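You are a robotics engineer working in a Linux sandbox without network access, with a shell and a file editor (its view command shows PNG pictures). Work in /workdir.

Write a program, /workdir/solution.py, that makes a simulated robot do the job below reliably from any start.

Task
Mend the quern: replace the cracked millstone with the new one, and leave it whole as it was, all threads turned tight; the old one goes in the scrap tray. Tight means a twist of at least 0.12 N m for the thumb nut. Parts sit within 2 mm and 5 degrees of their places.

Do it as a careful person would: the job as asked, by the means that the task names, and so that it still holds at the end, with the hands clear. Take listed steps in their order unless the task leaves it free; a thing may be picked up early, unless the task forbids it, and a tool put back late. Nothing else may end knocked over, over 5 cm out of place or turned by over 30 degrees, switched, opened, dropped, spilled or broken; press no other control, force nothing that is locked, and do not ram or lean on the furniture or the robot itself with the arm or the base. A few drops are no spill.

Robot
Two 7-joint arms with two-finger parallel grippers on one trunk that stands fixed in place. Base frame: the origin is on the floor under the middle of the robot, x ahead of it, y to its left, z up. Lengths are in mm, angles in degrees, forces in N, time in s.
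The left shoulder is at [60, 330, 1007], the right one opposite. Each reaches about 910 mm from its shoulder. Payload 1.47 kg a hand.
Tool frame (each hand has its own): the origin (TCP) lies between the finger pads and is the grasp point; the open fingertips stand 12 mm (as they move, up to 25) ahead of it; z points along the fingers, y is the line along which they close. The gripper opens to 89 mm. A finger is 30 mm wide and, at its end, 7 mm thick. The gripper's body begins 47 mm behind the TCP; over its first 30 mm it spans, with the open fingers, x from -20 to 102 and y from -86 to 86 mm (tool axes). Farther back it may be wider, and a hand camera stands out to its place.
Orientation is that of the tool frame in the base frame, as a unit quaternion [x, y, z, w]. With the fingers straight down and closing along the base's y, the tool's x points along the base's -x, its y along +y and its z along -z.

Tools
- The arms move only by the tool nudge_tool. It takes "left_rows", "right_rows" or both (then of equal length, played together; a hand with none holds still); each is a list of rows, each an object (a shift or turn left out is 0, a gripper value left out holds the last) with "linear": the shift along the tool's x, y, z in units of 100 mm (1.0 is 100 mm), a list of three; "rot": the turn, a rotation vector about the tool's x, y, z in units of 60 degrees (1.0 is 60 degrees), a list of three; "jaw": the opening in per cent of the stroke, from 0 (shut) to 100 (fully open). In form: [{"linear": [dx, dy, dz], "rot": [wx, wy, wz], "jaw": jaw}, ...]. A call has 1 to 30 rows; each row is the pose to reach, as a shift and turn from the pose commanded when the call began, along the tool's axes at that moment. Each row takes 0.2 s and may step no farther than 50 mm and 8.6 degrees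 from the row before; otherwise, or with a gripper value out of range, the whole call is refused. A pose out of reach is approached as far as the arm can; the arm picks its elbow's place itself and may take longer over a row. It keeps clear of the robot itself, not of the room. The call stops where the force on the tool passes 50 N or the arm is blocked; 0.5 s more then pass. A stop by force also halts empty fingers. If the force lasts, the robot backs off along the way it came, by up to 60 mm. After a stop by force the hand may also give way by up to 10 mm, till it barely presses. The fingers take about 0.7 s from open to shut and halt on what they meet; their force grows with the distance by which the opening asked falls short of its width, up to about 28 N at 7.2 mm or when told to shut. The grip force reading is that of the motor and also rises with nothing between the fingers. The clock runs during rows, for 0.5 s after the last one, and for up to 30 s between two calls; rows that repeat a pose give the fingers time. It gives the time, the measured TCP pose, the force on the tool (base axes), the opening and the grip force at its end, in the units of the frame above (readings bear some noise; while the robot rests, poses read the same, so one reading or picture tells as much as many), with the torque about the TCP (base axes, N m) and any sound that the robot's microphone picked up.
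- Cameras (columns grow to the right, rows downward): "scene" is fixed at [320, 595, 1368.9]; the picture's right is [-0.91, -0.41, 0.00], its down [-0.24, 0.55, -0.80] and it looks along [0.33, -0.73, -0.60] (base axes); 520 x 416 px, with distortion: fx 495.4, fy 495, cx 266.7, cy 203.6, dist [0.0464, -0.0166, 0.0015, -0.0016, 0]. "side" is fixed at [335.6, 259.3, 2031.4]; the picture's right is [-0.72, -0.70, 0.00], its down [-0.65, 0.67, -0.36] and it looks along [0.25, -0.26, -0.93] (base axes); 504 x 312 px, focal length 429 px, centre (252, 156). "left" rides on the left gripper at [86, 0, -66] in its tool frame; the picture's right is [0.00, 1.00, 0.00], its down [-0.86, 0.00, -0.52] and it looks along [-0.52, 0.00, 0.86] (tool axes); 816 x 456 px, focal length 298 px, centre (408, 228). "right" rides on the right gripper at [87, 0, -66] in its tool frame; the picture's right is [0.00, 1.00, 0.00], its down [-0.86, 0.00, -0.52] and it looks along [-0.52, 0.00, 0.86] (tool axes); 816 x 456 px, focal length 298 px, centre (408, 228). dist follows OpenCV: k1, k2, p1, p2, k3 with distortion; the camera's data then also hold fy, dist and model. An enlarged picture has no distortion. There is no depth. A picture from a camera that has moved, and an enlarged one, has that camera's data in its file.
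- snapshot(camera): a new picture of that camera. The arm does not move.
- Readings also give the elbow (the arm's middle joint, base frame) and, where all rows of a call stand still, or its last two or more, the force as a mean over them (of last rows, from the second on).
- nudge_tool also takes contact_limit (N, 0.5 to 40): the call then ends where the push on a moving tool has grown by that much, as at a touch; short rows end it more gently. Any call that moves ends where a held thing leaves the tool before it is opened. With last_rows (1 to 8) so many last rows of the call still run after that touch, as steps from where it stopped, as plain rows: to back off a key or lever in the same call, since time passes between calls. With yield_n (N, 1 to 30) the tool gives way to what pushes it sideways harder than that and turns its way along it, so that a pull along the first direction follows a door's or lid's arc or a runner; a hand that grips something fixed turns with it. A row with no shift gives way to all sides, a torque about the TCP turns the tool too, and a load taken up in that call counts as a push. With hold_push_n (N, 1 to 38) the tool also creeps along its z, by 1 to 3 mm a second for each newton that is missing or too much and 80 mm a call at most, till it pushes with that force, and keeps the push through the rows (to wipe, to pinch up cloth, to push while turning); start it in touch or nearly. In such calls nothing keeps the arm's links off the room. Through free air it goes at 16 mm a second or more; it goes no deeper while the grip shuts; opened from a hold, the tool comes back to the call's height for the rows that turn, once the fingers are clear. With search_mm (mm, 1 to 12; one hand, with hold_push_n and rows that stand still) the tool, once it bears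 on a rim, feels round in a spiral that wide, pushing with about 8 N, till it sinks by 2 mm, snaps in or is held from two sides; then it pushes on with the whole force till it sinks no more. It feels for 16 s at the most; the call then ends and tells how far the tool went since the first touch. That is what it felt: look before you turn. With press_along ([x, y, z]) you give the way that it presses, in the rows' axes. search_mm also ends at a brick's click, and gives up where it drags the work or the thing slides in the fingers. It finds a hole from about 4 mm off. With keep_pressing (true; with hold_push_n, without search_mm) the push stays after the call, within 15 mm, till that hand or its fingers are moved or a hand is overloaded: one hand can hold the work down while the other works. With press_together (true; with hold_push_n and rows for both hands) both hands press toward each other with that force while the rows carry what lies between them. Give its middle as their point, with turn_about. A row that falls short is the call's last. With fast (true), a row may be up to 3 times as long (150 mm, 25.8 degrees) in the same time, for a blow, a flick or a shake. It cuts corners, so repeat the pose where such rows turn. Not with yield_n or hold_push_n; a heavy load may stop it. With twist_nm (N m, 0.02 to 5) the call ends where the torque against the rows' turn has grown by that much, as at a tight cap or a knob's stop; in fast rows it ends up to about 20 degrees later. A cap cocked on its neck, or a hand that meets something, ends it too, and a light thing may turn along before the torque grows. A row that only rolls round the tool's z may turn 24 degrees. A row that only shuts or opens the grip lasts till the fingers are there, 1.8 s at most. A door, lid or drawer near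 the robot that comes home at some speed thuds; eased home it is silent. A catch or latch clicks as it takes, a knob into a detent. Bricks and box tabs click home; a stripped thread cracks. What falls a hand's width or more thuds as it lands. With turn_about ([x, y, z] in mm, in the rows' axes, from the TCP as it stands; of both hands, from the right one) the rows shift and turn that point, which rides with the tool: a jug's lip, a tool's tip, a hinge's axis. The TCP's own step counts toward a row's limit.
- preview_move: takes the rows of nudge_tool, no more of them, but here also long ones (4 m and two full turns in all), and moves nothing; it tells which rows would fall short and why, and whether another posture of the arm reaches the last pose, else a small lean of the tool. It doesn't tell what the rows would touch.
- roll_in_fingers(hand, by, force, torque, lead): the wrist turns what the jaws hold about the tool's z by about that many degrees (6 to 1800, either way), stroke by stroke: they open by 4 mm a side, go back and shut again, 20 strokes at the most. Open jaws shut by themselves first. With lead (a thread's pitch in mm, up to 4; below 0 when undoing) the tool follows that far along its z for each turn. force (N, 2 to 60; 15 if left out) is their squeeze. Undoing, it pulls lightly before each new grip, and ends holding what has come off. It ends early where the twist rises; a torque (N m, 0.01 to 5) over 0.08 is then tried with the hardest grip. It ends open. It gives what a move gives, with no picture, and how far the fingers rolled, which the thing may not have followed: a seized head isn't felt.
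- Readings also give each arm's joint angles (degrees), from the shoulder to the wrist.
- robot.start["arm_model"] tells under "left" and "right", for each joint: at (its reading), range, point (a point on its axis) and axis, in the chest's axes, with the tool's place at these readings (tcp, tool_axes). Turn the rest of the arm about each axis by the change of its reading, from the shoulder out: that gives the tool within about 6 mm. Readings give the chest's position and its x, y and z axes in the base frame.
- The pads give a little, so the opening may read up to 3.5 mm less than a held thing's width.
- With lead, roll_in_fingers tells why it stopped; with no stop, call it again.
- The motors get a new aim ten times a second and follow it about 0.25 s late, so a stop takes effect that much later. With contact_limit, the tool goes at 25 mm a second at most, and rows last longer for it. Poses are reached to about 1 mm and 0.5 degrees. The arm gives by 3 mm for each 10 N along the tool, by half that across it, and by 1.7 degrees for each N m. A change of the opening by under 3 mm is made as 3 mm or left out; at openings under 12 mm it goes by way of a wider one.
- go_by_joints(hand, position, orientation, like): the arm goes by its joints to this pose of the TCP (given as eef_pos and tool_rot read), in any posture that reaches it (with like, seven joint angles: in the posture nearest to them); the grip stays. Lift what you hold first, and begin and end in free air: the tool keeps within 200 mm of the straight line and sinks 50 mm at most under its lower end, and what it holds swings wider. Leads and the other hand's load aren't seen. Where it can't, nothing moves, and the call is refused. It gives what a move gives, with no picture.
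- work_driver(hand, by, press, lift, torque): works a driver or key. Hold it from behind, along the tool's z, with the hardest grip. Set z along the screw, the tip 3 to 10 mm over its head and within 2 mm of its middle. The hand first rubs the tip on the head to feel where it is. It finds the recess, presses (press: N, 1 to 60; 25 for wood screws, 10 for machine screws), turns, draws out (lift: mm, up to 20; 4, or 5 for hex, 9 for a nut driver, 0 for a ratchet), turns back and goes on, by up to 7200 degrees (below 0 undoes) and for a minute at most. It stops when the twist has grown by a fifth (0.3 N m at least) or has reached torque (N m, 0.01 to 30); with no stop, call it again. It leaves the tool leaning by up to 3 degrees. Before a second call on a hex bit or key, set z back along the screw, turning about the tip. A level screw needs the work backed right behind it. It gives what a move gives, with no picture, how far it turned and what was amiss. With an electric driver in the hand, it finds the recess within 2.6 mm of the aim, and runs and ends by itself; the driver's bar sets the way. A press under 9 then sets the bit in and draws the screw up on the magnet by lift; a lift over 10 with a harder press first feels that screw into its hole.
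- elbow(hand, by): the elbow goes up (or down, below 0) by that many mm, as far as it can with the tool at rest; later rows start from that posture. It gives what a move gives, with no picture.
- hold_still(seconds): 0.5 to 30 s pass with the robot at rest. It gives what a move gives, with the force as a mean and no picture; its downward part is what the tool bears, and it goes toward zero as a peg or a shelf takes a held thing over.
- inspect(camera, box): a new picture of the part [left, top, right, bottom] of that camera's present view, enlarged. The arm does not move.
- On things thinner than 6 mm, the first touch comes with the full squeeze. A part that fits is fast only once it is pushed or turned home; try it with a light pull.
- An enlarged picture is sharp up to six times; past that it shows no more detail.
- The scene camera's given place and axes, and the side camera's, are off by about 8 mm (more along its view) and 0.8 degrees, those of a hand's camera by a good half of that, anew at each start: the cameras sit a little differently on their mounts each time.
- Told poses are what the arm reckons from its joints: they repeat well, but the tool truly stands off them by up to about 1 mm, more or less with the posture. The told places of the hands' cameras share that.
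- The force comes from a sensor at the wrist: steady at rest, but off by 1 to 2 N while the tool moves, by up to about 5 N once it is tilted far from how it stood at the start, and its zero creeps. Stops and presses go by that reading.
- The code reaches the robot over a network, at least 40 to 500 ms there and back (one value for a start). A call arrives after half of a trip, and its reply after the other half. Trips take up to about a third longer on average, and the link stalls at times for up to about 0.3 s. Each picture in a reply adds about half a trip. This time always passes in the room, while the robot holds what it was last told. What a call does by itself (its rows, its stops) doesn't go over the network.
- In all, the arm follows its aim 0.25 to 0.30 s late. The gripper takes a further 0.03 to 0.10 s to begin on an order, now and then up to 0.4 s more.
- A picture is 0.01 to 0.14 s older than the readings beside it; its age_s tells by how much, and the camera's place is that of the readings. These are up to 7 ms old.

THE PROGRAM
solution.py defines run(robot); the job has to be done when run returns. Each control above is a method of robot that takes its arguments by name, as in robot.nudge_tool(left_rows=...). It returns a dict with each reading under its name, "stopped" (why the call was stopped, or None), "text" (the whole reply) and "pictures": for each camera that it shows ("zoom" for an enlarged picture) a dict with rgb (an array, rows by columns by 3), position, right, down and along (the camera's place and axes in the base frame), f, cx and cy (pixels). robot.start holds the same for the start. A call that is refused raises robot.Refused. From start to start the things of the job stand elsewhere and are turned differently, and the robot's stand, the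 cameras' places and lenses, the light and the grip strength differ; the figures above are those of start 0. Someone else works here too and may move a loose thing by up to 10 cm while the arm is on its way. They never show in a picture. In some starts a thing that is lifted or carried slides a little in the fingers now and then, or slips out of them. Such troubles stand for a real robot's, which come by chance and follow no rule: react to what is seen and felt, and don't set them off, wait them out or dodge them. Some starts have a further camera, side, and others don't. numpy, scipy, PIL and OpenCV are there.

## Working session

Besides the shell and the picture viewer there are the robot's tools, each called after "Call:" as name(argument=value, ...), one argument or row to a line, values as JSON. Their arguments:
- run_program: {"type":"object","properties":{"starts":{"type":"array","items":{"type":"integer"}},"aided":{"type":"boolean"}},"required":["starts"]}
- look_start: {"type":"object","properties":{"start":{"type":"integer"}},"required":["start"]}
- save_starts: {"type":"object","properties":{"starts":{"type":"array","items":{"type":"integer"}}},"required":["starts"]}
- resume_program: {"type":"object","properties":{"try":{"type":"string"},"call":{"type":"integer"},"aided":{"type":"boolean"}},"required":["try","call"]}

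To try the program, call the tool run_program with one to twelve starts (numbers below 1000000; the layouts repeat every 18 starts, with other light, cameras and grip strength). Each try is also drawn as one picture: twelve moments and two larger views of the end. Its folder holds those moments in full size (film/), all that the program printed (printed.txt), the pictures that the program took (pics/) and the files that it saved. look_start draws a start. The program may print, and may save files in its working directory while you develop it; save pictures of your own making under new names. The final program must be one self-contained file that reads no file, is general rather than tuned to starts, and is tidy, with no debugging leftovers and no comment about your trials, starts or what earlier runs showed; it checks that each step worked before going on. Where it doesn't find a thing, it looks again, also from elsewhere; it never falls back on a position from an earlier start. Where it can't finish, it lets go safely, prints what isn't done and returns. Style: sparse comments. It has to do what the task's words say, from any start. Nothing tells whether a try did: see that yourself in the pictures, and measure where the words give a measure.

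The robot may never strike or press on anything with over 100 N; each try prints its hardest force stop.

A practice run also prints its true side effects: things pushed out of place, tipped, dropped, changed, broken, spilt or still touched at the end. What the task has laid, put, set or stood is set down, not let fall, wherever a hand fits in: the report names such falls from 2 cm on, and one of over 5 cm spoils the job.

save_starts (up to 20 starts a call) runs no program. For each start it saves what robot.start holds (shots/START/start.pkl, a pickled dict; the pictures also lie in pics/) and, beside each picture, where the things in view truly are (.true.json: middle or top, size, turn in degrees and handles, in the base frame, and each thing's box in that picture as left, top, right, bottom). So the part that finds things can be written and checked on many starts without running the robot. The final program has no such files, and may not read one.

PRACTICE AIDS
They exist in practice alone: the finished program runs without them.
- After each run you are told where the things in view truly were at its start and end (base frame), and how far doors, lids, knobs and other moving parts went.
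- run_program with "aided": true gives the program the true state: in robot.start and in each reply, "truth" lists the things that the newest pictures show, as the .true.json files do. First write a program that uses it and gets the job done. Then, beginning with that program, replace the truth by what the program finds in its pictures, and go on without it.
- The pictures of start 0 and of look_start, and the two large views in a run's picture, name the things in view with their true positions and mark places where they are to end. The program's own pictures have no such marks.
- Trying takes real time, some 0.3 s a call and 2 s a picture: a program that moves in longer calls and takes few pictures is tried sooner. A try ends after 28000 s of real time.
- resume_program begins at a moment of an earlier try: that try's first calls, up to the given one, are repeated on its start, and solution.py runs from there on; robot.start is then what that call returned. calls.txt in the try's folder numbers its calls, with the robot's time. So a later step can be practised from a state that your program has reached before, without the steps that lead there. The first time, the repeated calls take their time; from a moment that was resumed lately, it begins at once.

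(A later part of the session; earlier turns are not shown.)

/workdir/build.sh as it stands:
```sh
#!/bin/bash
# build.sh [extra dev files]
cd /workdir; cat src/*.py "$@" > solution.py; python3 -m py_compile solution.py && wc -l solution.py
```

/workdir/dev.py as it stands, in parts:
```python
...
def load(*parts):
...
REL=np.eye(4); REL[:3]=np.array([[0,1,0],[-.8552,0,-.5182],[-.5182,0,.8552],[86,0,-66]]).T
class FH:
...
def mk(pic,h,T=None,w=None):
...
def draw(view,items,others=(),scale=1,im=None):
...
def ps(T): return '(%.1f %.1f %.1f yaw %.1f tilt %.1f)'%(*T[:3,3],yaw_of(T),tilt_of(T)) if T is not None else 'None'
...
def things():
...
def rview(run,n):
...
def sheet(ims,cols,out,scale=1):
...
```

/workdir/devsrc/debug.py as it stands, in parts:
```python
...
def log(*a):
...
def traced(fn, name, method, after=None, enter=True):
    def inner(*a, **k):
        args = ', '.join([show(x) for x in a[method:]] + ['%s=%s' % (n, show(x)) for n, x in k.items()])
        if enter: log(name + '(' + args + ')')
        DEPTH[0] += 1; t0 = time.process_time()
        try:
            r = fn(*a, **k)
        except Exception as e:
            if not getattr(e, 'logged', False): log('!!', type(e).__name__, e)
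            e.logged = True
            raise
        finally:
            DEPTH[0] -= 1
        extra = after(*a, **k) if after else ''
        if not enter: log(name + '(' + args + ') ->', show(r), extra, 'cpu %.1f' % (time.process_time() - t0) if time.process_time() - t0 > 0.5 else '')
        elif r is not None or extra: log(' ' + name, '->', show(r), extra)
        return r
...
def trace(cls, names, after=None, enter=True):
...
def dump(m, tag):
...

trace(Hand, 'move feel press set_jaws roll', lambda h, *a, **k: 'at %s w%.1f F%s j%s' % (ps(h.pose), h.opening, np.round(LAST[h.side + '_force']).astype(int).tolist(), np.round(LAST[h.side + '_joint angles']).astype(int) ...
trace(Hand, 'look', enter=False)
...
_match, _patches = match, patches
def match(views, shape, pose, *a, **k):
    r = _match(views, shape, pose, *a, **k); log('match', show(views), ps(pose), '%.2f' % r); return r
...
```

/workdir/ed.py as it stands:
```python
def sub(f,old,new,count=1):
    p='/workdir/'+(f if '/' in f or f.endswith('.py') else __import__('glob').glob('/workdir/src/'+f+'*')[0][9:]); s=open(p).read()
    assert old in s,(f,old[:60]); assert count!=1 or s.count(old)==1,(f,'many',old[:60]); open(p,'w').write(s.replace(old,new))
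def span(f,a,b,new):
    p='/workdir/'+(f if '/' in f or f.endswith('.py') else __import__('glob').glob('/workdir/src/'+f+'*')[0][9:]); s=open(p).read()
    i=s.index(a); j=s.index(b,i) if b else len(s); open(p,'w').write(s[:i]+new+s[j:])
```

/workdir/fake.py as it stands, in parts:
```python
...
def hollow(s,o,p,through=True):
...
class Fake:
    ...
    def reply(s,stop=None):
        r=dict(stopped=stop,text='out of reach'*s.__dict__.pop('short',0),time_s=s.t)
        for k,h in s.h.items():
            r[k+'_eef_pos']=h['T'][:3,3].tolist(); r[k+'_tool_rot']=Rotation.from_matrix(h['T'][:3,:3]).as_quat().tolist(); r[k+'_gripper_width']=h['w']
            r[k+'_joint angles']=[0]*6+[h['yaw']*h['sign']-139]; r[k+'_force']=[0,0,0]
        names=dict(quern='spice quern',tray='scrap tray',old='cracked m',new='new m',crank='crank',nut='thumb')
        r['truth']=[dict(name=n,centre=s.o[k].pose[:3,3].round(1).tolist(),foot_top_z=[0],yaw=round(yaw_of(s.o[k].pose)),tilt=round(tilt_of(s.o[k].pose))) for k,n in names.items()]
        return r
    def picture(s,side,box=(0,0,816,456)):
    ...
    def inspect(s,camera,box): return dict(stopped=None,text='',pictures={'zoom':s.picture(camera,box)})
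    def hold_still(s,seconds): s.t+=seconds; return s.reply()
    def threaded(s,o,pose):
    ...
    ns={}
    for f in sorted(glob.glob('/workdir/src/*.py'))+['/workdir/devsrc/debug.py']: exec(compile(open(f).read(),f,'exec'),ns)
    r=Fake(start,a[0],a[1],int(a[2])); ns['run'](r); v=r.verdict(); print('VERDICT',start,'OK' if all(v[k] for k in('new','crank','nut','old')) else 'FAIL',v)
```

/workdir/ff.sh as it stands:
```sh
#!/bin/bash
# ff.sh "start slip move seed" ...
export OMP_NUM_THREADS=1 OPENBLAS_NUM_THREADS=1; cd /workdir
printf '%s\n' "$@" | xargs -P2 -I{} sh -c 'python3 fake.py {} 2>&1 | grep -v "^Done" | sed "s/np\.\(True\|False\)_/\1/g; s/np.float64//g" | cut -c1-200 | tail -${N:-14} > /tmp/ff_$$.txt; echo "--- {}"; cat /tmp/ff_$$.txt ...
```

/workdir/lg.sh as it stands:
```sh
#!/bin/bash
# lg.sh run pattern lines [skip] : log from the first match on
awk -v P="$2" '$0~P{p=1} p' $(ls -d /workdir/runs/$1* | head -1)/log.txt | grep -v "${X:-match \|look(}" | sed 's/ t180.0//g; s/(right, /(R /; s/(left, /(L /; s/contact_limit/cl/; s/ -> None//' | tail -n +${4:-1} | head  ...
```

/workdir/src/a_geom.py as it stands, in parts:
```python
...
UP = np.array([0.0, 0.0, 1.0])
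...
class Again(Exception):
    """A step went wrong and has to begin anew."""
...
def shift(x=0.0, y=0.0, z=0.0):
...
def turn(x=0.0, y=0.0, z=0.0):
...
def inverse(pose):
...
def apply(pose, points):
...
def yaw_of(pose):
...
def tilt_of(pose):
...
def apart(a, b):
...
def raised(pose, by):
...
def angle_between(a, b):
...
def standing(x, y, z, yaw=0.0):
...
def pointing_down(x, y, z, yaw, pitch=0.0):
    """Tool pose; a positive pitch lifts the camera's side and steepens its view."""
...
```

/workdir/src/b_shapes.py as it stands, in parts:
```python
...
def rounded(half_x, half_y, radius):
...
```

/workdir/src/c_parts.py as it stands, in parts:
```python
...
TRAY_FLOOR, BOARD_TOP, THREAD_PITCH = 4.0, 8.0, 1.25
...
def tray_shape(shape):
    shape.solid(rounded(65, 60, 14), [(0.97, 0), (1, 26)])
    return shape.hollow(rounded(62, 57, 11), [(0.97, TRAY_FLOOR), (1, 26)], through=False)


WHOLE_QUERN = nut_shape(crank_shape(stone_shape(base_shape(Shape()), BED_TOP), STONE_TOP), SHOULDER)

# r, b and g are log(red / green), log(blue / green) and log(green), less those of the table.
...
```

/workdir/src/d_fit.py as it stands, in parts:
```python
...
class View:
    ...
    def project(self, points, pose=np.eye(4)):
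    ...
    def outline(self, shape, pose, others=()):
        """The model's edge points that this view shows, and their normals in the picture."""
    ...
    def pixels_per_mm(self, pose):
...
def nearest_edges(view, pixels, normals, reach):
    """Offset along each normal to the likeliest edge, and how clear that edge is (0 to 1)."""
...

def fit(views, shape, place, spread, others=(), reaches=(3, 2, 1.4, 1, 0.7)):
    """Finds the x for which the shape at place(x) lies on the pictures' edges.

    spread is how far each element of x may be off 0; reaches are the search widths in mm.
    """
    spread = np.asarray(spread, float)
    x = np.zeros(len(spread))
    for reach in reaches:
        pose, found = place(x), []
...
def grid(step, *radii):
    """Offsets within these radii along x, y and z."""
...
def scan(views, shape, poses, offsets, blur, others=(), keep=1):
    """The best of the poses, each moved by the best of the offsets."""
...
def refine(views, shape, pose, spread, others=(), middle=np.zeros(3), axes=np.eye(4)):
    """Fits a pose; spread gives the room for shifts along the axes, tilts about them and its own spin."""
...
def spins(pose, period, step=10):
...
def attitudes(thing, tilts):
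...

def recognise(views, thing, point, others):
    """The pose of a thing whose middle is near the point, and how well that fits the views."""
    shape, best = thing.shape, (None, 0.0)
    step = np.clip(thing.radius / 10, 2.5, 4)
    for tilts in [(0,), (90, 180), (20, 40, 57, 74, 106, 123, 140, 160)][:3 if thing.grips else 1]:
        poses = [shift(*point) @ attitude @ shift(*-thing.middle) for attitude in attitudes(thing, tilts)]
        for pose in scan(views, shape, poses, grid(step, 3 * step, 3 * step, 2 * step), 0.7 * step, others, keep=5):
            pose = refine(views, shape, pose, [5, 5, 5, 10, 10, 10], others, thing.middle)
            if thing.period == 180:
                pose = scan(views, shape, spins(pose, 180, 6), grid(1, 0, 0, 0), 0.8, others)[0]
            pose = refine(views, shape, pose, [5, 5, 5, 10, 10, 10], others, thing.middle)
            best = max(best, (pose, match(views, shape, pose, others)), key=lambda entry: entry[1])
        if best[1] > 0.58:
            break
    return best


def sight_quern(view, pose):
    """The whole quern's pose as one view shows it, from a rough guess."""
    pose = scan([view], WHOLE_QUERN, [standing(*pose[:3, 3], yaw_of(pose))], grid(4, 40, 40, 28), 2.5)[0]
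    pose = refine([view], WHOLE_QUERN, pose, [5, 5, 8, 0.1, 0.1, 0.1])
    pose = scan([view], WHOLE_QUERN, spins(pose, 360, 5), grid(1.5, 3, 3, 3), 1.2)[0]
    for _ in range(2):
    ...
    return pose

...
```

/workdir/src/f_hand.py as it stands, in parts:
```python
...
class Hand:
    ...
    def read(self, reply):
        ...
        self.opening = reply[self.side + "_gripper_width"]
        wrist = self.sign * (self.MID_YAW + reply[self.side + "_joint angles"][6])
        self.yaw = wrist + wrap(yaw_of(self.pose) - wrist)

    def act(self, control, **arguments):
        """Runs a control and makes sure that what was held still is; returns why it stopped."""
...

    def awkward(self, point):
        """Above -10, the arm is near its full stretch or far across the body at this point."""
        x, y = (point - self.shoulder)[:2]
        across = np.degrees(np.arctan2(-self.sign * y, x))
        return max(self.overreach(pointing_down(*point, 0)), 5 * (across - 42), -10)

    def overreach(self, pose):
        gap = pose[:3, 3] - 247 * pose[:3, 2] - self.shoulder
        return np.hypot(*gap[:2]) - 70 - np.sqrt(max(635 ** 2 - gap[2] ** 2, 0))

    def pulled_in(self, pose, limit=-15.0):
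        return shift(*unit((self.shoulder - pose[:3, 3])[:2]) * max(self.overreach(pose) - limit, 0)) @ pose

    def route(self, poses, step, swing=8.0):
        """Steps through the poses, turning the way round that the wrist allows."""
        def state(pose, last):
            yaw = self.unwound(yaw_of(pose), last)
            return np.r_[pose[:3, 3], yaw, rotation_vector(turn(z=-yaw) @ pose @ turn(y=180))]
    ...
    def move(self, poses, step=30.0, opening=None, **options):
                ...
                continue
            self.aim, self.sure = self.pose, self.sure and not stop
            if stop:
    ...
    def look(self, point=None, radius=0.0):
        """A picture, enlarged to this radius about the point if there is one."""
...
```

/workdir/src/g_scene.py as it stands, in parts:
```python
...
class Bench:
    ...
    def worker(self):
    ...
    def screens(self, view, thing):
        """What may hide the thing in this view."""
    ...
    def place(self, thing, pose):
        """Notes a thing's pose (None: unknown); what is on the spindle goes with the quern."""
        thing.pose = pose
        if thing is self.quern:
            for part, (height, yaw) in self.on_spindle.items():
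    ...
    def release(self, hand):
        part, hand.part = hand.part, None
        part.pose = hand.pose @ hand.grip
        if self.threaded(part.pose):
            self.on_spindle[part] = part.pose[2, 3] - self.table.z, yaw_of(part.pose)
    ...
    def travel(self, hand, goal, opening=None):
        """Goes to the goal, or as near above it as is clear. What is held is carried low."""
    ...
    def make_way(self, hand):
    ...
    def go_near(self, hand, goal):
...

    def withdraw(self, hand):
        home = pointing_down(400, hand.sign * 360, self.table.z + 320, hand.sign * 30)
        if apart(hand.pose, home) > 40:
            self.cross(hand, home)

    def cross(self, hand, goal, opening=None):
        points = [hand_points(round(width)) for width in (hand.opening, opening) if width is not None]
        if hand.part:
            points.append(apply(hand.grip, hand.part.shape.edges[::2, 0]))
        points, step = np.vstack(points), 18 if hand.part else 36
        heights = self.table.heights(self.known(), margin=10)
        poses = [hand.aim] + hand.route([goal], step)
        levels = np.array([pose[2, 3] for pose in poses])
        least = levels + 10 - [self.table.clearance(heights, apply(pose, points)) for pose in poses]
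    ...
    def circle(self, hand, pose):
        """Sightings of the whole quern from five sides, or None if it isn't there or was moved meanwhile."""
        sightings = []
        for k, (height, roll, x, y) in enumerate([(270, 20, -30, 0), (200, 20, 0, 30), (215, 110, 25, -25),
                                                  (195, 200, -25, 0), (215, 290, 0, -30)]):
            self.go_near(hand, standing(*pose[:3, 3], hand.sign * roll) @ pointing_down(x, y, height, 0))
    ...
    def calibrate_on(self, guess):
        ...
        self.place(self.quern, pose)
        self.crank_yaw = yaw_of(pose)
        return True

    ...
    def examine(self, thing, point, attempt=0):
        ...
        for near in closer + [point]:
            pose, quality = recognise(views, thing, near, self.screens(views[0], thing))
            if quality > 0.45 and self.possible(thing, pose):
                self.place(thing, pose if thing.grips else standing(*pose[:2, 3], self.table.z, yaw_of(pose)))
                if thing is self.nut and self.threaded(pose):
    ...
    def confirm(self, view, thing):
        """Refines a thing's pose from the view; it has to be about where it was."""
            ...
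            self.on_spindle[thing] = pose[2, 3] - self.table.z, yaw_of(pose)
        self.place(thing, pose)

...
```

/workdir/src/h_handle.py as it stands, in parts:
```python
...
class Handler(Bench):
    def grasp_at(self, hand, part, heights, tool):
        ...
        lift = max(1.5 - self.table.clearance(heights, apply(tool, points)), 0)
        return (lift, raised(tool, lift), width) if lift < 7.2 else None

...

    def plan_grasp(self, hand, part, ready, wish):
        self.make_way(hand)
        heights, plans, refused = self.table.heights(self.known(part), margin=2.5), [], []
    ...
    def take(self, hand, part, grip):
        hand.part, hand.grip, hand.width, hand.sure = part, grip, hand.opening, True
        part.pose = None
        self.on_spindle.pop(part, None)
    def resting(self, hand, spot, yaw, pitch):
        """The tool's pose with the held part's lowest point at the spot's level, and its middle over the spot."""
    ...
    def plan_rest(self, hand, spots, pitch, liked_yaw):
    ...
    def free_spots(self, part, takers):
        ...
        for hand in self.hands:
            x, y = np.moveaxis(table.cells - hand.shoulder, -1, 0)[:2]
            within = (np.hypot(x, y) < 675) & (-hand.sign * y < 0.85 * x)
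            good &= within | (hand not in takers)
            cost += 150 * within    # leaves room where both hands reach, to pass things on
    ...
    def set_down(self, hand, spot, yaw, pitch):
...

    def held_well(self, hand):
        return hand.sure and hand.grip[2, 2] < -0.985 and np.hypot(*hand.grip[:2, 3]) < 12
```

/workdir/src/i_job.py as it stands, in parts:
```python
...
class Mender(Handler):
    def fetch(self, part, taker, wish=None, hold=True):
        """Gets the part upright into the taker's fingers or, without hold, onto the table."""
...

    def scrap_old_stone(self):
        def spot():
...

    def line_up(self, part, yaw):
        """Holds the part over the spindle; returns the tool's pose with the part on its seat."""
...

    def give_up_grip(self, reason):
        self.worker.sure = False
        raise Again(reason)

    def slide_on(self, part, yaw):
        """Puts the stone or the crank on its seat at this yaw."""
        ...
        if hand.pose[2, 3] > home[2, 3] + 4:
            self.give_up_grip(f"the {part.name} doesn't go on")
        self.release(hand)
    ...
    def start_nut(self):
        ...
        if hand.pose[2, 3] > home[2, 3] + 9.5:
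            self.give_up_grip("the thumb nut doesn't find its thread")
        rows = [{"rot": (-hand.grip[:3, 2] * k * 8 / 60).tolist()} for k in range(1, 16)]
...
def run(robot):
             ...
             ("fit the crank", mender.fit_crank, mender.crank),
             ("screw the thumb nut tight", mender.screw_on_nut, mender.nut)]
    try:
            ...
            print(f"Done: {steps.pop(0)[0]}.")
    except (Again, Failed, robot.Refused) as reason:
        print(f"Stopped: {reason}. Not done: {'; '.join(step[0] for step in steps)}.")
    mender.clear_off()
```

View /workdir/v/a.png

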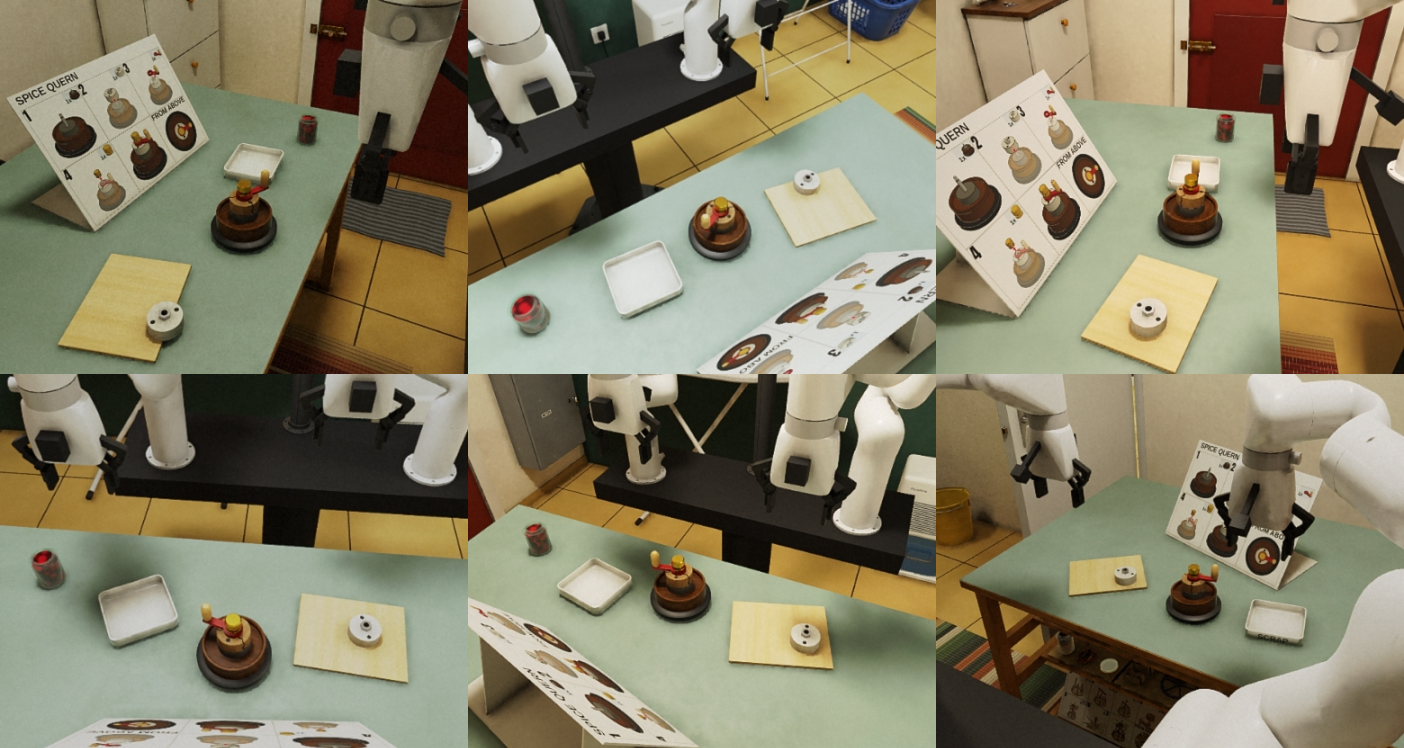

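```bash
cd /workdir && python3 - <<'E'
from ed import *
# tray rim only
sub('c','''    return shape.hollow(rounded(62, 57, 11), [(0.97, TRAY_FLOOR), (1, 26)], through=False)
''','''    shape.hollow(rounded(62, 57, 11), [(0.97, TRAY_FLOOR), (1, 26)], through=False)
    rim = shape.edges[:, 0, 2] > 25.9    # its other edges are lost in shadows
    shape.edges, shape.sharp = shape.edges[rim], shape.sharp[rim]
    return shape
''')
# posture
sub('f','''        wrist = self.sign * (self.MID_YAW + reply[self.side + "_joint angles"][6])
''','''        self.joints = reply[self.side + "_joint angles"]
        wrist = self.sign * (self.MID_YAW + self.joints[6])
''')
span('f','    def awkward(self, point):','    def overreach','''    def awkward(self, point):
        """Above -10, the arm is near its full stretch at this point."""
        return max(self.overreach(pointing_down(*point, 0)), -10)

    def twisted(self):
        """Whether the shoulder is wound away from the arm's plane, toward the end of its range."""
        x, y = (self.pose[:3, 3] - self.shoulder)[:2]
        return abs(self.joints[0] - np.degrees(np.arctan2(-self.sign * y, x))) > 55

    def untwist(self):
        orientation = Rotation.from_matrix(self.aim[:3, :3]).as_quat().tolist()
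        with suppress(self.robot.Refused):
            self.act(self.robot.go_by_joints, hand=self.side, position=self.aim[:3, 3].tolist(),
                     orientation=orientation, like=[-18, 14, 0, 92, 0, 74, -120])
        self.aim = self.pose

''')
span('g','    def withdraw(self, hand):','    def cross','''    def withdraw(self, hand):
        home = pointing_down(570, hand.sign * 500, self.table.z + 290, hand.sign * 60)
        if apart(hand.pose, home) > 40:
            self.cross(hand, home)
            if hand.twisted() and not hand.part:
                hand.untwist()

    def get_ready(self, hand):
        self.make_way(hand)
        if hand.twisted():
            self.withdraw(hand)

''')
sub('g','''        sightings = []
        for k, (height''','''        sightings = []
        self.get_ready(hand)
        for k, (height''')
sub('h','''    def plan_grasp(self, hand, part, ready, wish):
        self.make_way(hand)''','''    def plan_grasp(self, hand, part, ready, wish):
        self.get_ready(hand)''')
sub('h','''            x, y = np.moveaxis(table.cells - hand.shoulder, -1, 0)[:2]
            within = (np.hypot(x, y) < 675) & (-hand.sign * y < 0.85 * x)
''','''            within = np.linalg.norm((table.cells - hand.shoulder)[..., :2], axis=2) < 675
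''')
sub('h','lift < 7.2','lift < 8.5')
# snapping
sub('g','''        thing.pose = pose
        if thing is self.quern:''','''        if pose is not None and (not thing.grips or (tilt_of(pose) < 4 and pose[2, 3] < self.table.z + 2.5)):
            pose = standing(*pose[:2, 3], self.table.z, yaw_of(pose))
        thing.pose = pose
        if thing is self.quern:''')
sub('g','''        part.pose = hand.pose @ hand.grip
        if self.threaded''','''        self.place(part, hand.pose @ hand.grip)
        if self.threaded''')
sub('g','self.place(thing, pose if thing.grips else standing(*pose[:2, 3], self.table.z, yaw_of(pose)))','self.place(thing, pose)')
# yaw
sub('g','''        self.crank_yaw = yaw_of(pose)
''','')
sub('h','''        hand.part, hand.grip, hand.width, hand.sure = part, grip, hand.opening, True
''','''        if part is self.crank and self.crank_yaw is None:
            self.crank_yaw = yaw_of(part.pose)
        hand.part, hand.grip, hand.width, hand.sure = part, grip, hand.opening, True
''')
span('i','    def scrap_old_stone(self):','    def line_up','''    def put_in_tray(self, hand):
        def spot():
            return self.tray.pose[:3, 3] + TRAY_FLOOR * UP

        self.fetch(self.old, hand)
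        plan = self.plan_rest(hand, [spot()], 0, hand.yaw)
        if not plan:
            self.give_up_grip(hand, "the hand can't get into the scrap tray")
        self.travel(hand, raised(self.resting(hand, *plan, 0), 40))
        self.confirm(hand.look(), self.tray)
        self.set_down(hand, spot(), plan[1], 0)

    def scrap_old_stone(self):
        def in_tray():
            pose = self.old.pose
            return pose is not None and (abs(apply(inverse(self.tray.pose), self.old.centre)) < (42, 37, 36)).all()

        hand = min(self.hands, key=lambda hand: hand.awkward(self.tray.centre + 60 * UP))
        if not in_tray():
            self.put_in_tray(hand)
        self.go_near(hand, pointing_down(*self.old.centre + 90 * UP, hand.yaw))
        view = hand.look(self.tray.centre, 100)
        self.confirm(view, self.tray)
        self.confirm(view, self.old)
        if not in_tray():
            raise Again("the cracked stone isn't in the tray")

''')
sub('i','''    def give_up_grip(self, reason):
        self.worker.sure = False
        raise Again(reason)

''','')
sub('h','''    def held_well(self, hand):''','''    def give_up_grip(self, hand, reason):
        hand.sure = False
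        raise Again(reason)

    def held_well(self, hand):''')
sub('i','self.give_up_grip(f"the','self.give_up_grip(hand, f"the')
sub('i','self.give_up_grip("the thumb','self.give_up_grip(hand, "the thumb')
sub('i','''mender.screw_on_nut, mender.nut)]''','''mender.screw_on_nut, mender.nut),
             ("see that the cracked stone is still in the tray", mender.scrap_old_stone, mender.old)]''')
sub('i','''    except (Again, Failed, robot.Refused) as reason:
        print(f"Stopped''','''    except Exception as reason:
        print(f"Stopped''')
sub('f','self.aim, self.sure = self.pose, self.sure and not stop','self.aim, self.sure = self.pose, self.sure and not (stop or self.fell_short)')
# fake
sub('fake.py',"r[k+'_joint angles']=[0]*6+[h['yaw']*h['sign']-139]","r[k+'_joint angles']=[np.degrees(np.arctan2(330-h['sign']*h['T'][1,3],h['T'][0,3]-60))+h.get('twist',80)]+[0]*5+[h['yaw']*h['sign']-139]")
sub('fake.py',"    def hold_still(","    def go_by_joints(s,hand,position,orientation,like): s.h[hand]['twist']=0; s.t+=5; return s.reply()\n    def hold_still(")
sub('devsrc/debug.py',"trace(Hand, 'move feel press set_jaws roll'","trace(Hand, 'move feel press set_jaws roll untwist'")
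sub('devsrc/debug.py',"[[0, 2, 6]]","[[0, 1, 2, 6]]")
sub('devsrc/debug.py',"            if not getattr(e, 'logged', False): log('!!', type(e).__name__, e)","            if not getattr(e, 'logged', False): log('!!', type(e).__name__, e, '' if isinstance(e, (Again, Failed)) else traceback.format_exc())")
E
./build.sh devsrc/debug.py && time ./ff.sh 3 15 "8 0.02 0.003 1" "1 0.02 0.003 1"
```

```text
1614 solution.py
--- 15
VERDICT 15 OK {'new': True, 'crank': True, 'nut': True, 'old': True, 'yaw': (-0.2), 't': 505}
--- 3
VERDICT 3 OK {'new': True, 'crank': True, 'nut': True, 'old': True, 'yaw': (0.0), 't': 542}
--- 1 0.02 0.003 1
   [252] SLIP crank
Trying again: the crank slipped out of the fingers.
   [358] SLIP new
   [358] new fell 27, tilt 0 -> 0
Trying again: the new stone slipped out of the fingers.
VERDICT 1 OK {'new': True, 'crank': True, 'nut': True, 'old': True, 'yaw': (0.2), 't': 612}
--- 8 0.02 0.003 1
   [296] SLIP new
   [296] new fell -1, tilt 90 -> 90
Trying again: the new stone slipped out of the fingers.
Stopped: the new stone can't be found. Not done: fit the new stone; fit the crank; screw the thumb nut tight; see that the cracked stone is still in the tray.
VERDICT 8 FAIL {'new': False, 'crank': False, 'nut': False, 'old': True, 'yaw': (-40.0), 't': 477}
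real	5m15.427s
user	7m10.310s
sys	0m4.357s
```

```bash
cd /workdir && X="look(\|move(" ./lg.sh f8_1 "slipped" 70
```

```text
 297.0 #108      !! Again the new stone slipped out of the fingers 
 297.0 #108 find(new stone)
 297.0 #108  survey(0)
 297.0 #108   travel(R (390.0 -217.0 1049.8 y-10.0 t170.0), 88.70)
 303.1 #110   travel(R (386.8 178.0 1049.8 y-10.0 t170.0), 88.70)
 306.8 #112   travel(R (519.9 73.0 1049.8 y-90.0 t170.0), 88.70)
 310.5 #114   match [view32 of 3] (519.9 13.0 739.8 y-109.1 t0.0) 0.69
 310.5 #114   match [view32 of 3] (576.9 -205.1 739.8 y-110.0 t0.0) 0.54
 310.5 #114   survey -> [view32 of 3] 
 310.5 #114  patches new stone [[518.0, 105.0, 775.0], [592.0, -255.0, 765.0], [525.0, -232.0, 755.0], [518.0, 15.0, 805.0]]
 310.5 #114  examine(new stone, [517.5, 105.0, 774.8], 0)
 310.5 #114   travel(R (517.5 105.0 859.8 y-30.0), 88.70)
 314.0 #116   travel(R (517.5 105.0 859.8 y-120.0), 88.70)
 317.9 #118   patches new stone [[518.0, 98.0, 779.0], [518.0, 30.0, 803.0]]
 317.9 #118    match [view33, view34] (513.5 101.6 763.3 y117.3 t4.4) 0.13
 317.9 #118    match [view33, view34] (509.8 102.2 762.7 y49.0 t10.3) 0.14
 317.9 #118    match [view33, view34] (509.6 102.4 762.9 y167.2 t10.3) 0.13
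 317.9 #118    match [view33, view34] (517.7 100.7 757.6 y81.8 t2.2) 0.13
 317.9 #118    match [view33, view34] (516.3 99.2 759.7 y77.6 t7.1) 0.11
 317.9 #118    match [view33, view34] (501.6 105.0 775.1 y169.4 t92.4) 0.35
 317.9 #118    match [view33, view34] (524.6 98.6 774.0 y174.3 t87.0) 0.26
 317.9 #118    match [view33, view34] (502.0 102.8 775.3 y-8.2 t91.3) 0.23
 317.9 #118    match [view33, view34] (527.6 100.0 772.8 y169.1 t92.5) 0.21
 317.9 #118    match [view33, view34] (503.5 106.2 772.5 y-33.2 t90.2) 0.17
 317.9 #118    match [view33, view34] (494.1 106.2 777.3 y-15.4 t105.7) 0.22
 317.9 #118    match [view33, view34] (508.4 104.9 780.5 y-87.1 t129.6) 0.23
 317.9 #118    match [view33, view34] (513.9 102.4 777.1 y170.5 t116.5) 0.19
 317.9 #118    match [view33, view34] (509.0 103.8 779.1 y-141.4 t140.7) 0.20
 317.9 #118    match [view33, view34] (508.4 105.6 779.9 y150.8 t136.1) 0.20
 317.9 #118   recognise([view33, view34], new stone, [517.5, 97.5, 778.8], [[shape, (594.4 -95.0 739.8 y-108.9 t0.0)] of 5]) -> [(501.6 105.0 775.1 y1
 317.9 #118    match [view33, view34] (509.8 102.3 762.7 y49.1 t10.3) 0.14
 317.9 #118    match [view33, view34] (509.6 102.4 763.0 y167.2 t10.5) 0.13
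 317.9 #118    match [view33, view34] (511.4 101.9 763.5 y168.3 t7.2) 0.12
 317.9 #118    match [view33, view34] (509.8 102.3 762.7 y49.0 t10.3) 0.14
 317.9 #118    match [view33, view34] (513.3 101.6 763.1 y116.7 t4.7) 0.13
 317.9 #118    match [view33, view34] (501.6 105.0 775.1 y169.4 t92.4) 0.35
 317.9 #118    match [view33, view34] (524.2 98.5 774.0 y172.3 t86.4) 0.25
 317.9 #118    match [view33, view34] (502.3 100.5 773.4 y-0.7 t90.5) 0.22
 317.9 #118    match [view33, view34] (527.7 100.0 772.7 y169.7 t92.5) 0.21
 317.9 #118    match [view33, view34] (516.2 101.8 786.2 y-66.3 t177.7) 0.16
 317.9 #118    match [view33, view34] (497.7 105.1 776.1 y-27.4 t97.5) 0.26
 317.9 #118    match [view33, view34] (508.6 105.7 779.9 y142.8 t127.2) 0.20
 317.9 #118    match [view33, view34] (510.4 102.8 776.9 y-84.2 t137.3) 0.21
 317.9 #118    match [view33, view34] (513.3 102.7 777.1 y-151.4 t118.7) 0.20
 317.9 #118    match [view33, view34] (528.9 99.9 779.9 y-172.4 t148.2) 0.22
 317.9 #118   recognise([view33, view34], new stone, [517.5, 105.0, 774.8], [[shape, (594.4 -95.0 739.8 y-108.9 t0.0)] of 5]) -> [(501.6 105.0 775.1 y
 317.9 #118  examine(new stone, [592.5, -255.0, 764.8], 0)
 317.9 #118   travel(R (592.5 -255.0 849.8 y-30.0), 88.70)
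 322.2 #120   travel(R (592.5 -255.0 849.8 y-120.0), 88.70)
 326.1 #122   patches new stone [[592.0, -255.0, 761.0], [630.0, -180.0, 761.0], [518.0, -232.0, 761.0]]
 326.1 #122    match [view35, view36] (591.3 -253.4 740.7 y-165.9 t14.1) 0.07
 326.1 #122    match [view35, view36] (589.9 -254.9 739.7 y119.5 t11.5) 0.08
 326.1 #122    match [view35, view36] (590.2 -255.0 740.3 y-161.8 t11.5) 0.07
 326.1 #122    match [view35, view36] (590.9 -254.5 740.7 y-163.0 t11.8) 0.06
 326.1 #122    match [view35, view36] (590.5 -253.2 740.1 y122.4 t14.3) 0.07
 326.1 #122    match [view35, view36] (588.3 -250.8 752.0 y162.9 t85.9) 0.19
 326.1 #122    match [view35, view36] (585.3 -245.5 757.4 y147.7 t104.5) 0.24
 326.1 #122    match [view35, view36] (596.3 -245.2 751.3 y65.4 t87.6) 0.19
 326.1 #122    match [view35, view36] (616.3 -255.2 754.9 y163.1 t90.5) 0.13
 326.1 #122    match [view35, view36] (613.3 -259.9 752.3 y154.9 t84.8) 0.10
 326.1 #122    match [view35, view36] (585.0 -245.4 757.5 y-103.8 t105.2) 0.24
 326.1 #122    match [view35, view36] (588.5 -246.2 757.8 y14.0 t61.2) 0.17
 326.1 #122    match [view35, view36] (593.3 -243.7 760.1 y88.3 t104.6) 0.16
 326.1 #122    match [view35, view36] (592.2 -241.6 765.7 y154.8 t138.3) 0.19
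 326.1 #122    match [view35, view36] (590.1 -244.3 752.4 y141.8 t71.7) 0.12
 326.1 #122   recognise([view35, view36], new stone, [592.5, -255.0, 760.8], [[shape, (594.4 -95.0 739.8 y-108.9 t0.0)] of 5]) -> [(585.0 -245.4 757.5
 326.1 #122    match [view35, view36] (589.1 -256.3 745.4 y145.6 t9.9) 0.10
 326.1 #122    match [view35, view36] (593.9 -250.0 741.8 y-158.8 t1.3) 0.12
 326.1 #122    match [view35, view36] (586.8 -254.9 744.5 y-154.5 t10.7) 0.08
 326.1 #122    match [view35, view36] (591.5 -257.1 741.2 y-160.5 t4.1) 0.08
```

```bash
cd /workdir && python3 - <<'E'
from dev import *
T=things(); vs=[rview('f8_1',n) for n in (33,34)]
print(vs[0].truth)
pose,q=recognise(vs,T['new'],np.array([517.5,97.5,778.8]),[]); print(ps(pose),q)
sheet([draw(v,[(T['new'].shape,pose)]) for v in vs],2,'v/a.png',0.8)
E
```

```text
{'spice quern': '@314 [520.0, 13.0, 740.0] foot 0 y-109 t0', 'scrap tray': '@314 [577.0, -205.0, 740.0] foot 0 y-110 t0', 'cracked m': '@314 [577.0, -204.7, 743.9] foot 0 y-109 t0', 'new m': '@314 [502.2, 104.1, 775.9] foot 0 y171 t90', 'crank': '@314 [492.0, -101.1, 740.0] foot 0 y-149 t0', 'thumb': '@314 [594.4, -95.0, 740.1] foot 0 y-109 t0'}
(501.6 105.0 775.1 yaw 169.4 tilt 92.4) 0.35292732628346835
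```

View /workdir/v/a.png

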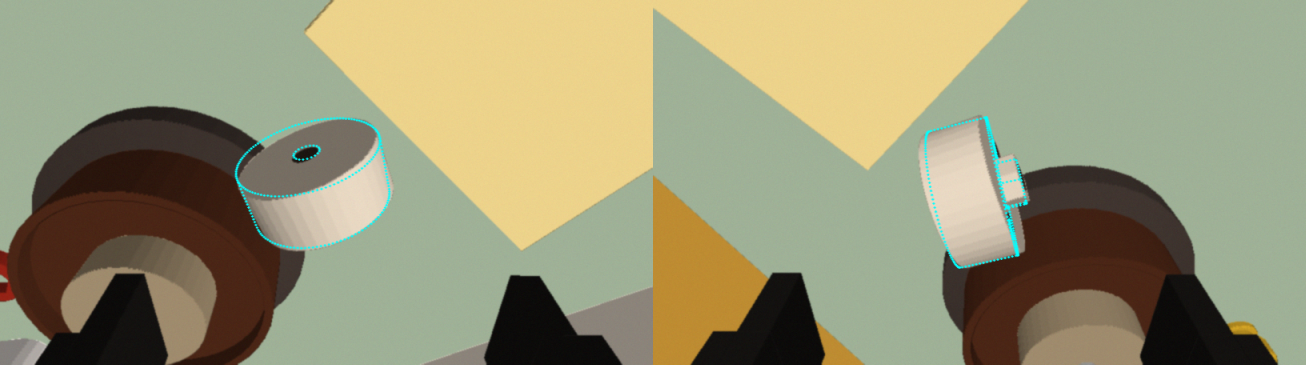

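```bash
cd /workdir && cat > t_rec.py <<'E'
import sys,pickle,os,time
import fake
from dev import *
T=things(); key=dict(new='new',old='old',crank='crank',nut='nut')
def cases():
    if os.path.exists('/tmp/cases.pkl'): return pickle.load(open('/tmp/cases.pkl','rb'))
    out=[]; rng=np.random.default_rng(0)
    for k in range(48):
        f=fake.Fake(k%18); name=['new','crank','nut','old'][k%4]; o=f.o[name]; Q=f.o['quern'].pose; a=rng.uniform(0,6.28)
        tilt=[90,90,180,rng.uniform(15,165)][k//4%4]
        P=standing(Q[0,3]+105*np.cos(a),Q[1,3]+105*np.sin(a),0,rng.uniform(0,360))@turn(y=tilt)@turn(z=rng.uniform(0,360))
        o.pose=raised(P,748-apply(P,o.pts)[:,2].min()); point=apply(o.pose,T[name].middle)+rng.normal(0,[3,3,3]); pics=[]
        h=f.h['right']; h['mount']=np.eye(4)
        for roll in(30,120):
            h['T']=pointing_down(*point+(55+T[name].radius)*UP,-roll); loc=apply(inverse(h['T']@REL),point); size=np.array([816,456])
            half=np.clip(298*(T[name].radius+45)/loc[2]/456,.09,.5)*size; c=np.clip(size/2+298*loc[:2]/loc[2],half,size-half)
            pics.append(f.picture('right',np.r_[c-half,c+half]))
        out.append((name,o.pose,point,pics,Q,tilt))
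    pickle.dump(out,open('/tmp/cases.pkl','wb')); return out
bad=0; t0=time.process_time()
for name,P,point,pics,Q,tilt in cases():
    vs=[mk(p,FH()) for p in pics]; oth=[(T['quern'].shape,Q)]
    pose,q=recognise(vs,T[name],point,oth)
    e=np.linalg.norm(apply(pose,T[name].middle)-apply(P,T[name].middle)); a=np.degrees(np.arccos(np.clip(pose[:3,2]@P[:3,2],-1,1))) if name!='crank' else angle_between(pose,P)
    if e>2 or a>4 or q<.5: bad+=1; print(name,round(tilt),'err %.1f %.1f q %.2f true q %.2f'%(e,a,q,match(vs,T[name].shape,P,oth)))
print('bad',bad,'cpu per case %.1f'%((time.process_time()-t0)/48))
E
export OMP_NUM_THREADS=1 OPENBLAS_NUM_THREADS=1; python3 t_rec.py
```

```text
new 90 err 0.4 1.6 q 0.36 true q 0.50
old 90 err 0.6 3.8 q 0.48 true q 0.76
crank 90 err 1.1 7.0 q 0.41 true q 0.72
nut 90 err 1.0 6.3 q 0.46 true q 0.66
old 90 err 6.2 175.5 q 0.30 true q 0.55
crank 180 err 0.2 179.9 q 0.58 true q 0.80
new 155 err 0.3 0.2 q 0.46 true q 0.45
nut 50 err 4.0 79.3 q 0.30 true q 0.66
old 21 err 5.8 179.8 q 0.76 true q 0.73
new 90 err 2.4 6.9 q 0.26 true q 0.63
crank 90 err 8.8 10.1 q 0.42 true q 0.78
new 90 err 0.6 0.9 q 0.49 true q 0.52
old 90 err 5.9 179.9 q 0.74 true q 0.77
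nut 90 err 0.1 5.9 q 0.47 true q 0.76
nut 90 err 0.6 6.1 q 0.44 true q 0.75
old 90 err 4.4 174.9 q 0.35 true q 0.80
crank 180 err 0.3 179.9 q 0.59 true q 0.82
nut 116 err 3.3 83.6 q 0.31 true q 0.74
bad 18 cpu per case 9.2
```

```bash
cd /workdir && python3 - <<'E'
from ed import *
span('d','def match(views','def fit(views','''def agreement(views, shape, pose, others=(), slack=0.4):
    """For each of the model's edge points in view, how well the picture confirms it (0 to 1)."""
    good = [np.zeros(1)]
    for view in views:
        points, normals = view.outline(shape, pose, others)
        if len(points) > 10:
            width = max(slack * view.pixels_per_mm(pose), 1.0)
            offset, clear = nearest_edges(view, view.project(points, pose), normals, 2 * width)
            good.append(clear * np.exp(-(offset / width) ** 2 / 2))
    return np.concatenate(good)


def match(*arguments):
    return agreement(*arguments).mean()


''')
span('d','def recognise(','def sight_quern','''def recognise(views, thing, point, others, floor):
    """The pose of a thing whose middle is near the point, and how well that fits the views."""
    shape, step, found = thing.shape, np.clip(thing.radius / 10, 2.5, 4), []
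    for tilts in [(0,), (90,), (20, 40, 57, 74), (106, 123, 140), (160, 180)][:5 if thing.grips else 1]:
        poses = [shift(*point) @ attitude @ shift(*-thing.middle) for attitude in attitudes(thing, tilts)]
        for pose in scan(views, shape, poses, grid(step, 3 * step, 3 * step, 2 * step), 0.7 * step, others, keep=5):
            pose = refine(views, shape, pose, [5, 5, 5, 10, 10, 10], others, thing.middle, pose)
            if thing.period < 360:
                pose = scan(views, shape, spins(pose, thing.period, 6), grid(1, 0, 0, 0), 0.8, others)[0]
            pose = refine(views, shape, pose, [5, 5, 5, 10, 10, 10], others, thing.middle, pose)
            found.append((pose, agreement(views, shape, pose, others)))
        pose, good = max(found, key=lambda entry: (entry[1] - 0.3).sum())
        if good.mean() > 0.58 and tilt_of(pose) < 4 and pose[2, 3] < floor + BOARD_TOP + 3:
            break
    return pose, good.mean()


''')
sub('g','recognise(views, thing, near, self.screens(views[0], thing))','recognise(views, thing, near, self.screens(views[0], thing), self.table.z)')
sub('t_rec.py','point,oth)','point,oth,740)')
E
export OMP_NUM_THREADS=1 OPENBLAS_NUM_THREADS=1; timeout 570 python3 t_rec.py
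```

```text
(no output)
```

```bash
cd /workdir; grep -n "def recognise" -A18 src/d_fit.py; grep -n "recognise(" src/g_scene.py; ps aux | grep python | head; ls /tmp/cases.pkl
```

```text
188:def recognise(views, thing, point, others, floor):
189-    """The pose of a thing whose middle is near the point, and how well that fits the views."""
190-    shape, step, found = thing.shape, np.clip(thing.radius / 10, 2.5, 4), []
191-    for tilts in [(0,), (90,), (20, 40, 57, 74), (106, 123, 140), (160, 180)][:5 if thing.grips else 1]:
192-        poses = [shift(*point) @ attitude @ shift(*-thing.middle) for attitude in attitudes(thing, tilts)]
193-        for pose in scan(views, shape, poses, grid(step, 3 * step, 3 * step, 2 * step), 0.7 * step, others, keep=5):
194-            pose = refine(views, shape, pose, [5, 5, 5, 10, 10, 10], others, thing.middle, pose)
195-            if thing.period < 360:
196-                pose = scan(views, shape, spins(pose, thing.period, 6), grid(1, 0, 0, 0), 0.8, others)[0]
197-            pose = refine(views, shape, pose, [5, 5, 5, 10, 10, 10], others, thing.middle, pose)
198-            found.append((pose, agreement(views, shape, pose, others)))
199-        pose, good = max(found, key=lambda entry: (entry[1] - 0.3).sum())
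200-        if good.mean() > 0.58 and tilt_of(pose) < 4 and pose[2, 3] < floor + BOARD_TOP + 3:
201-            break
202-    return pose, good.mean()
203-
204-
205-def sight_quern(view, pose):
206-    """The whole quern's pose as one view shows it, from a rough guess."""
218:            pose, quality = recognise(views, thing, near, self.screens(views[0], thing), self.table.z)
agent     4708  0.0  0.0   4320  2640 ?        S    21:35   0:00 grep python
/tmp/cases.pkl
```

```bash
cd /workdir && sed -i 's/for name,P,point,pics,Q,tilt in cases():/for name,P,point,pics,Q,tilt in cases()[24*int(sys.argv[1]):][:24]:/; s#/48))#/24))#' t_rec.py && export OMP_NUM_THREADS=1 OPENBLAS_NUM_THREADS=1; (timeout 560 python3 -u t_rec.py 0 > /tmp/r0.txt 2>&1 &  timeout 560 python3 -u t_rec.py 1 > /tmp/r1.txt 2>&1; wait); cat /tmp/r0.txt /tmp/r1.txt
```

```text
new 155 err 0.3 0.2 q 0.46 true q 0.44
nut 50 err 7.8 106.3 q 0.36 true q 0.66
bad 2 cpu per case 18.9
bad 0 cpu per case 18.7
```

```bash
cd /workdir && ./build.sh devsrc/debug.py
```

```text
1618 solution.py
```

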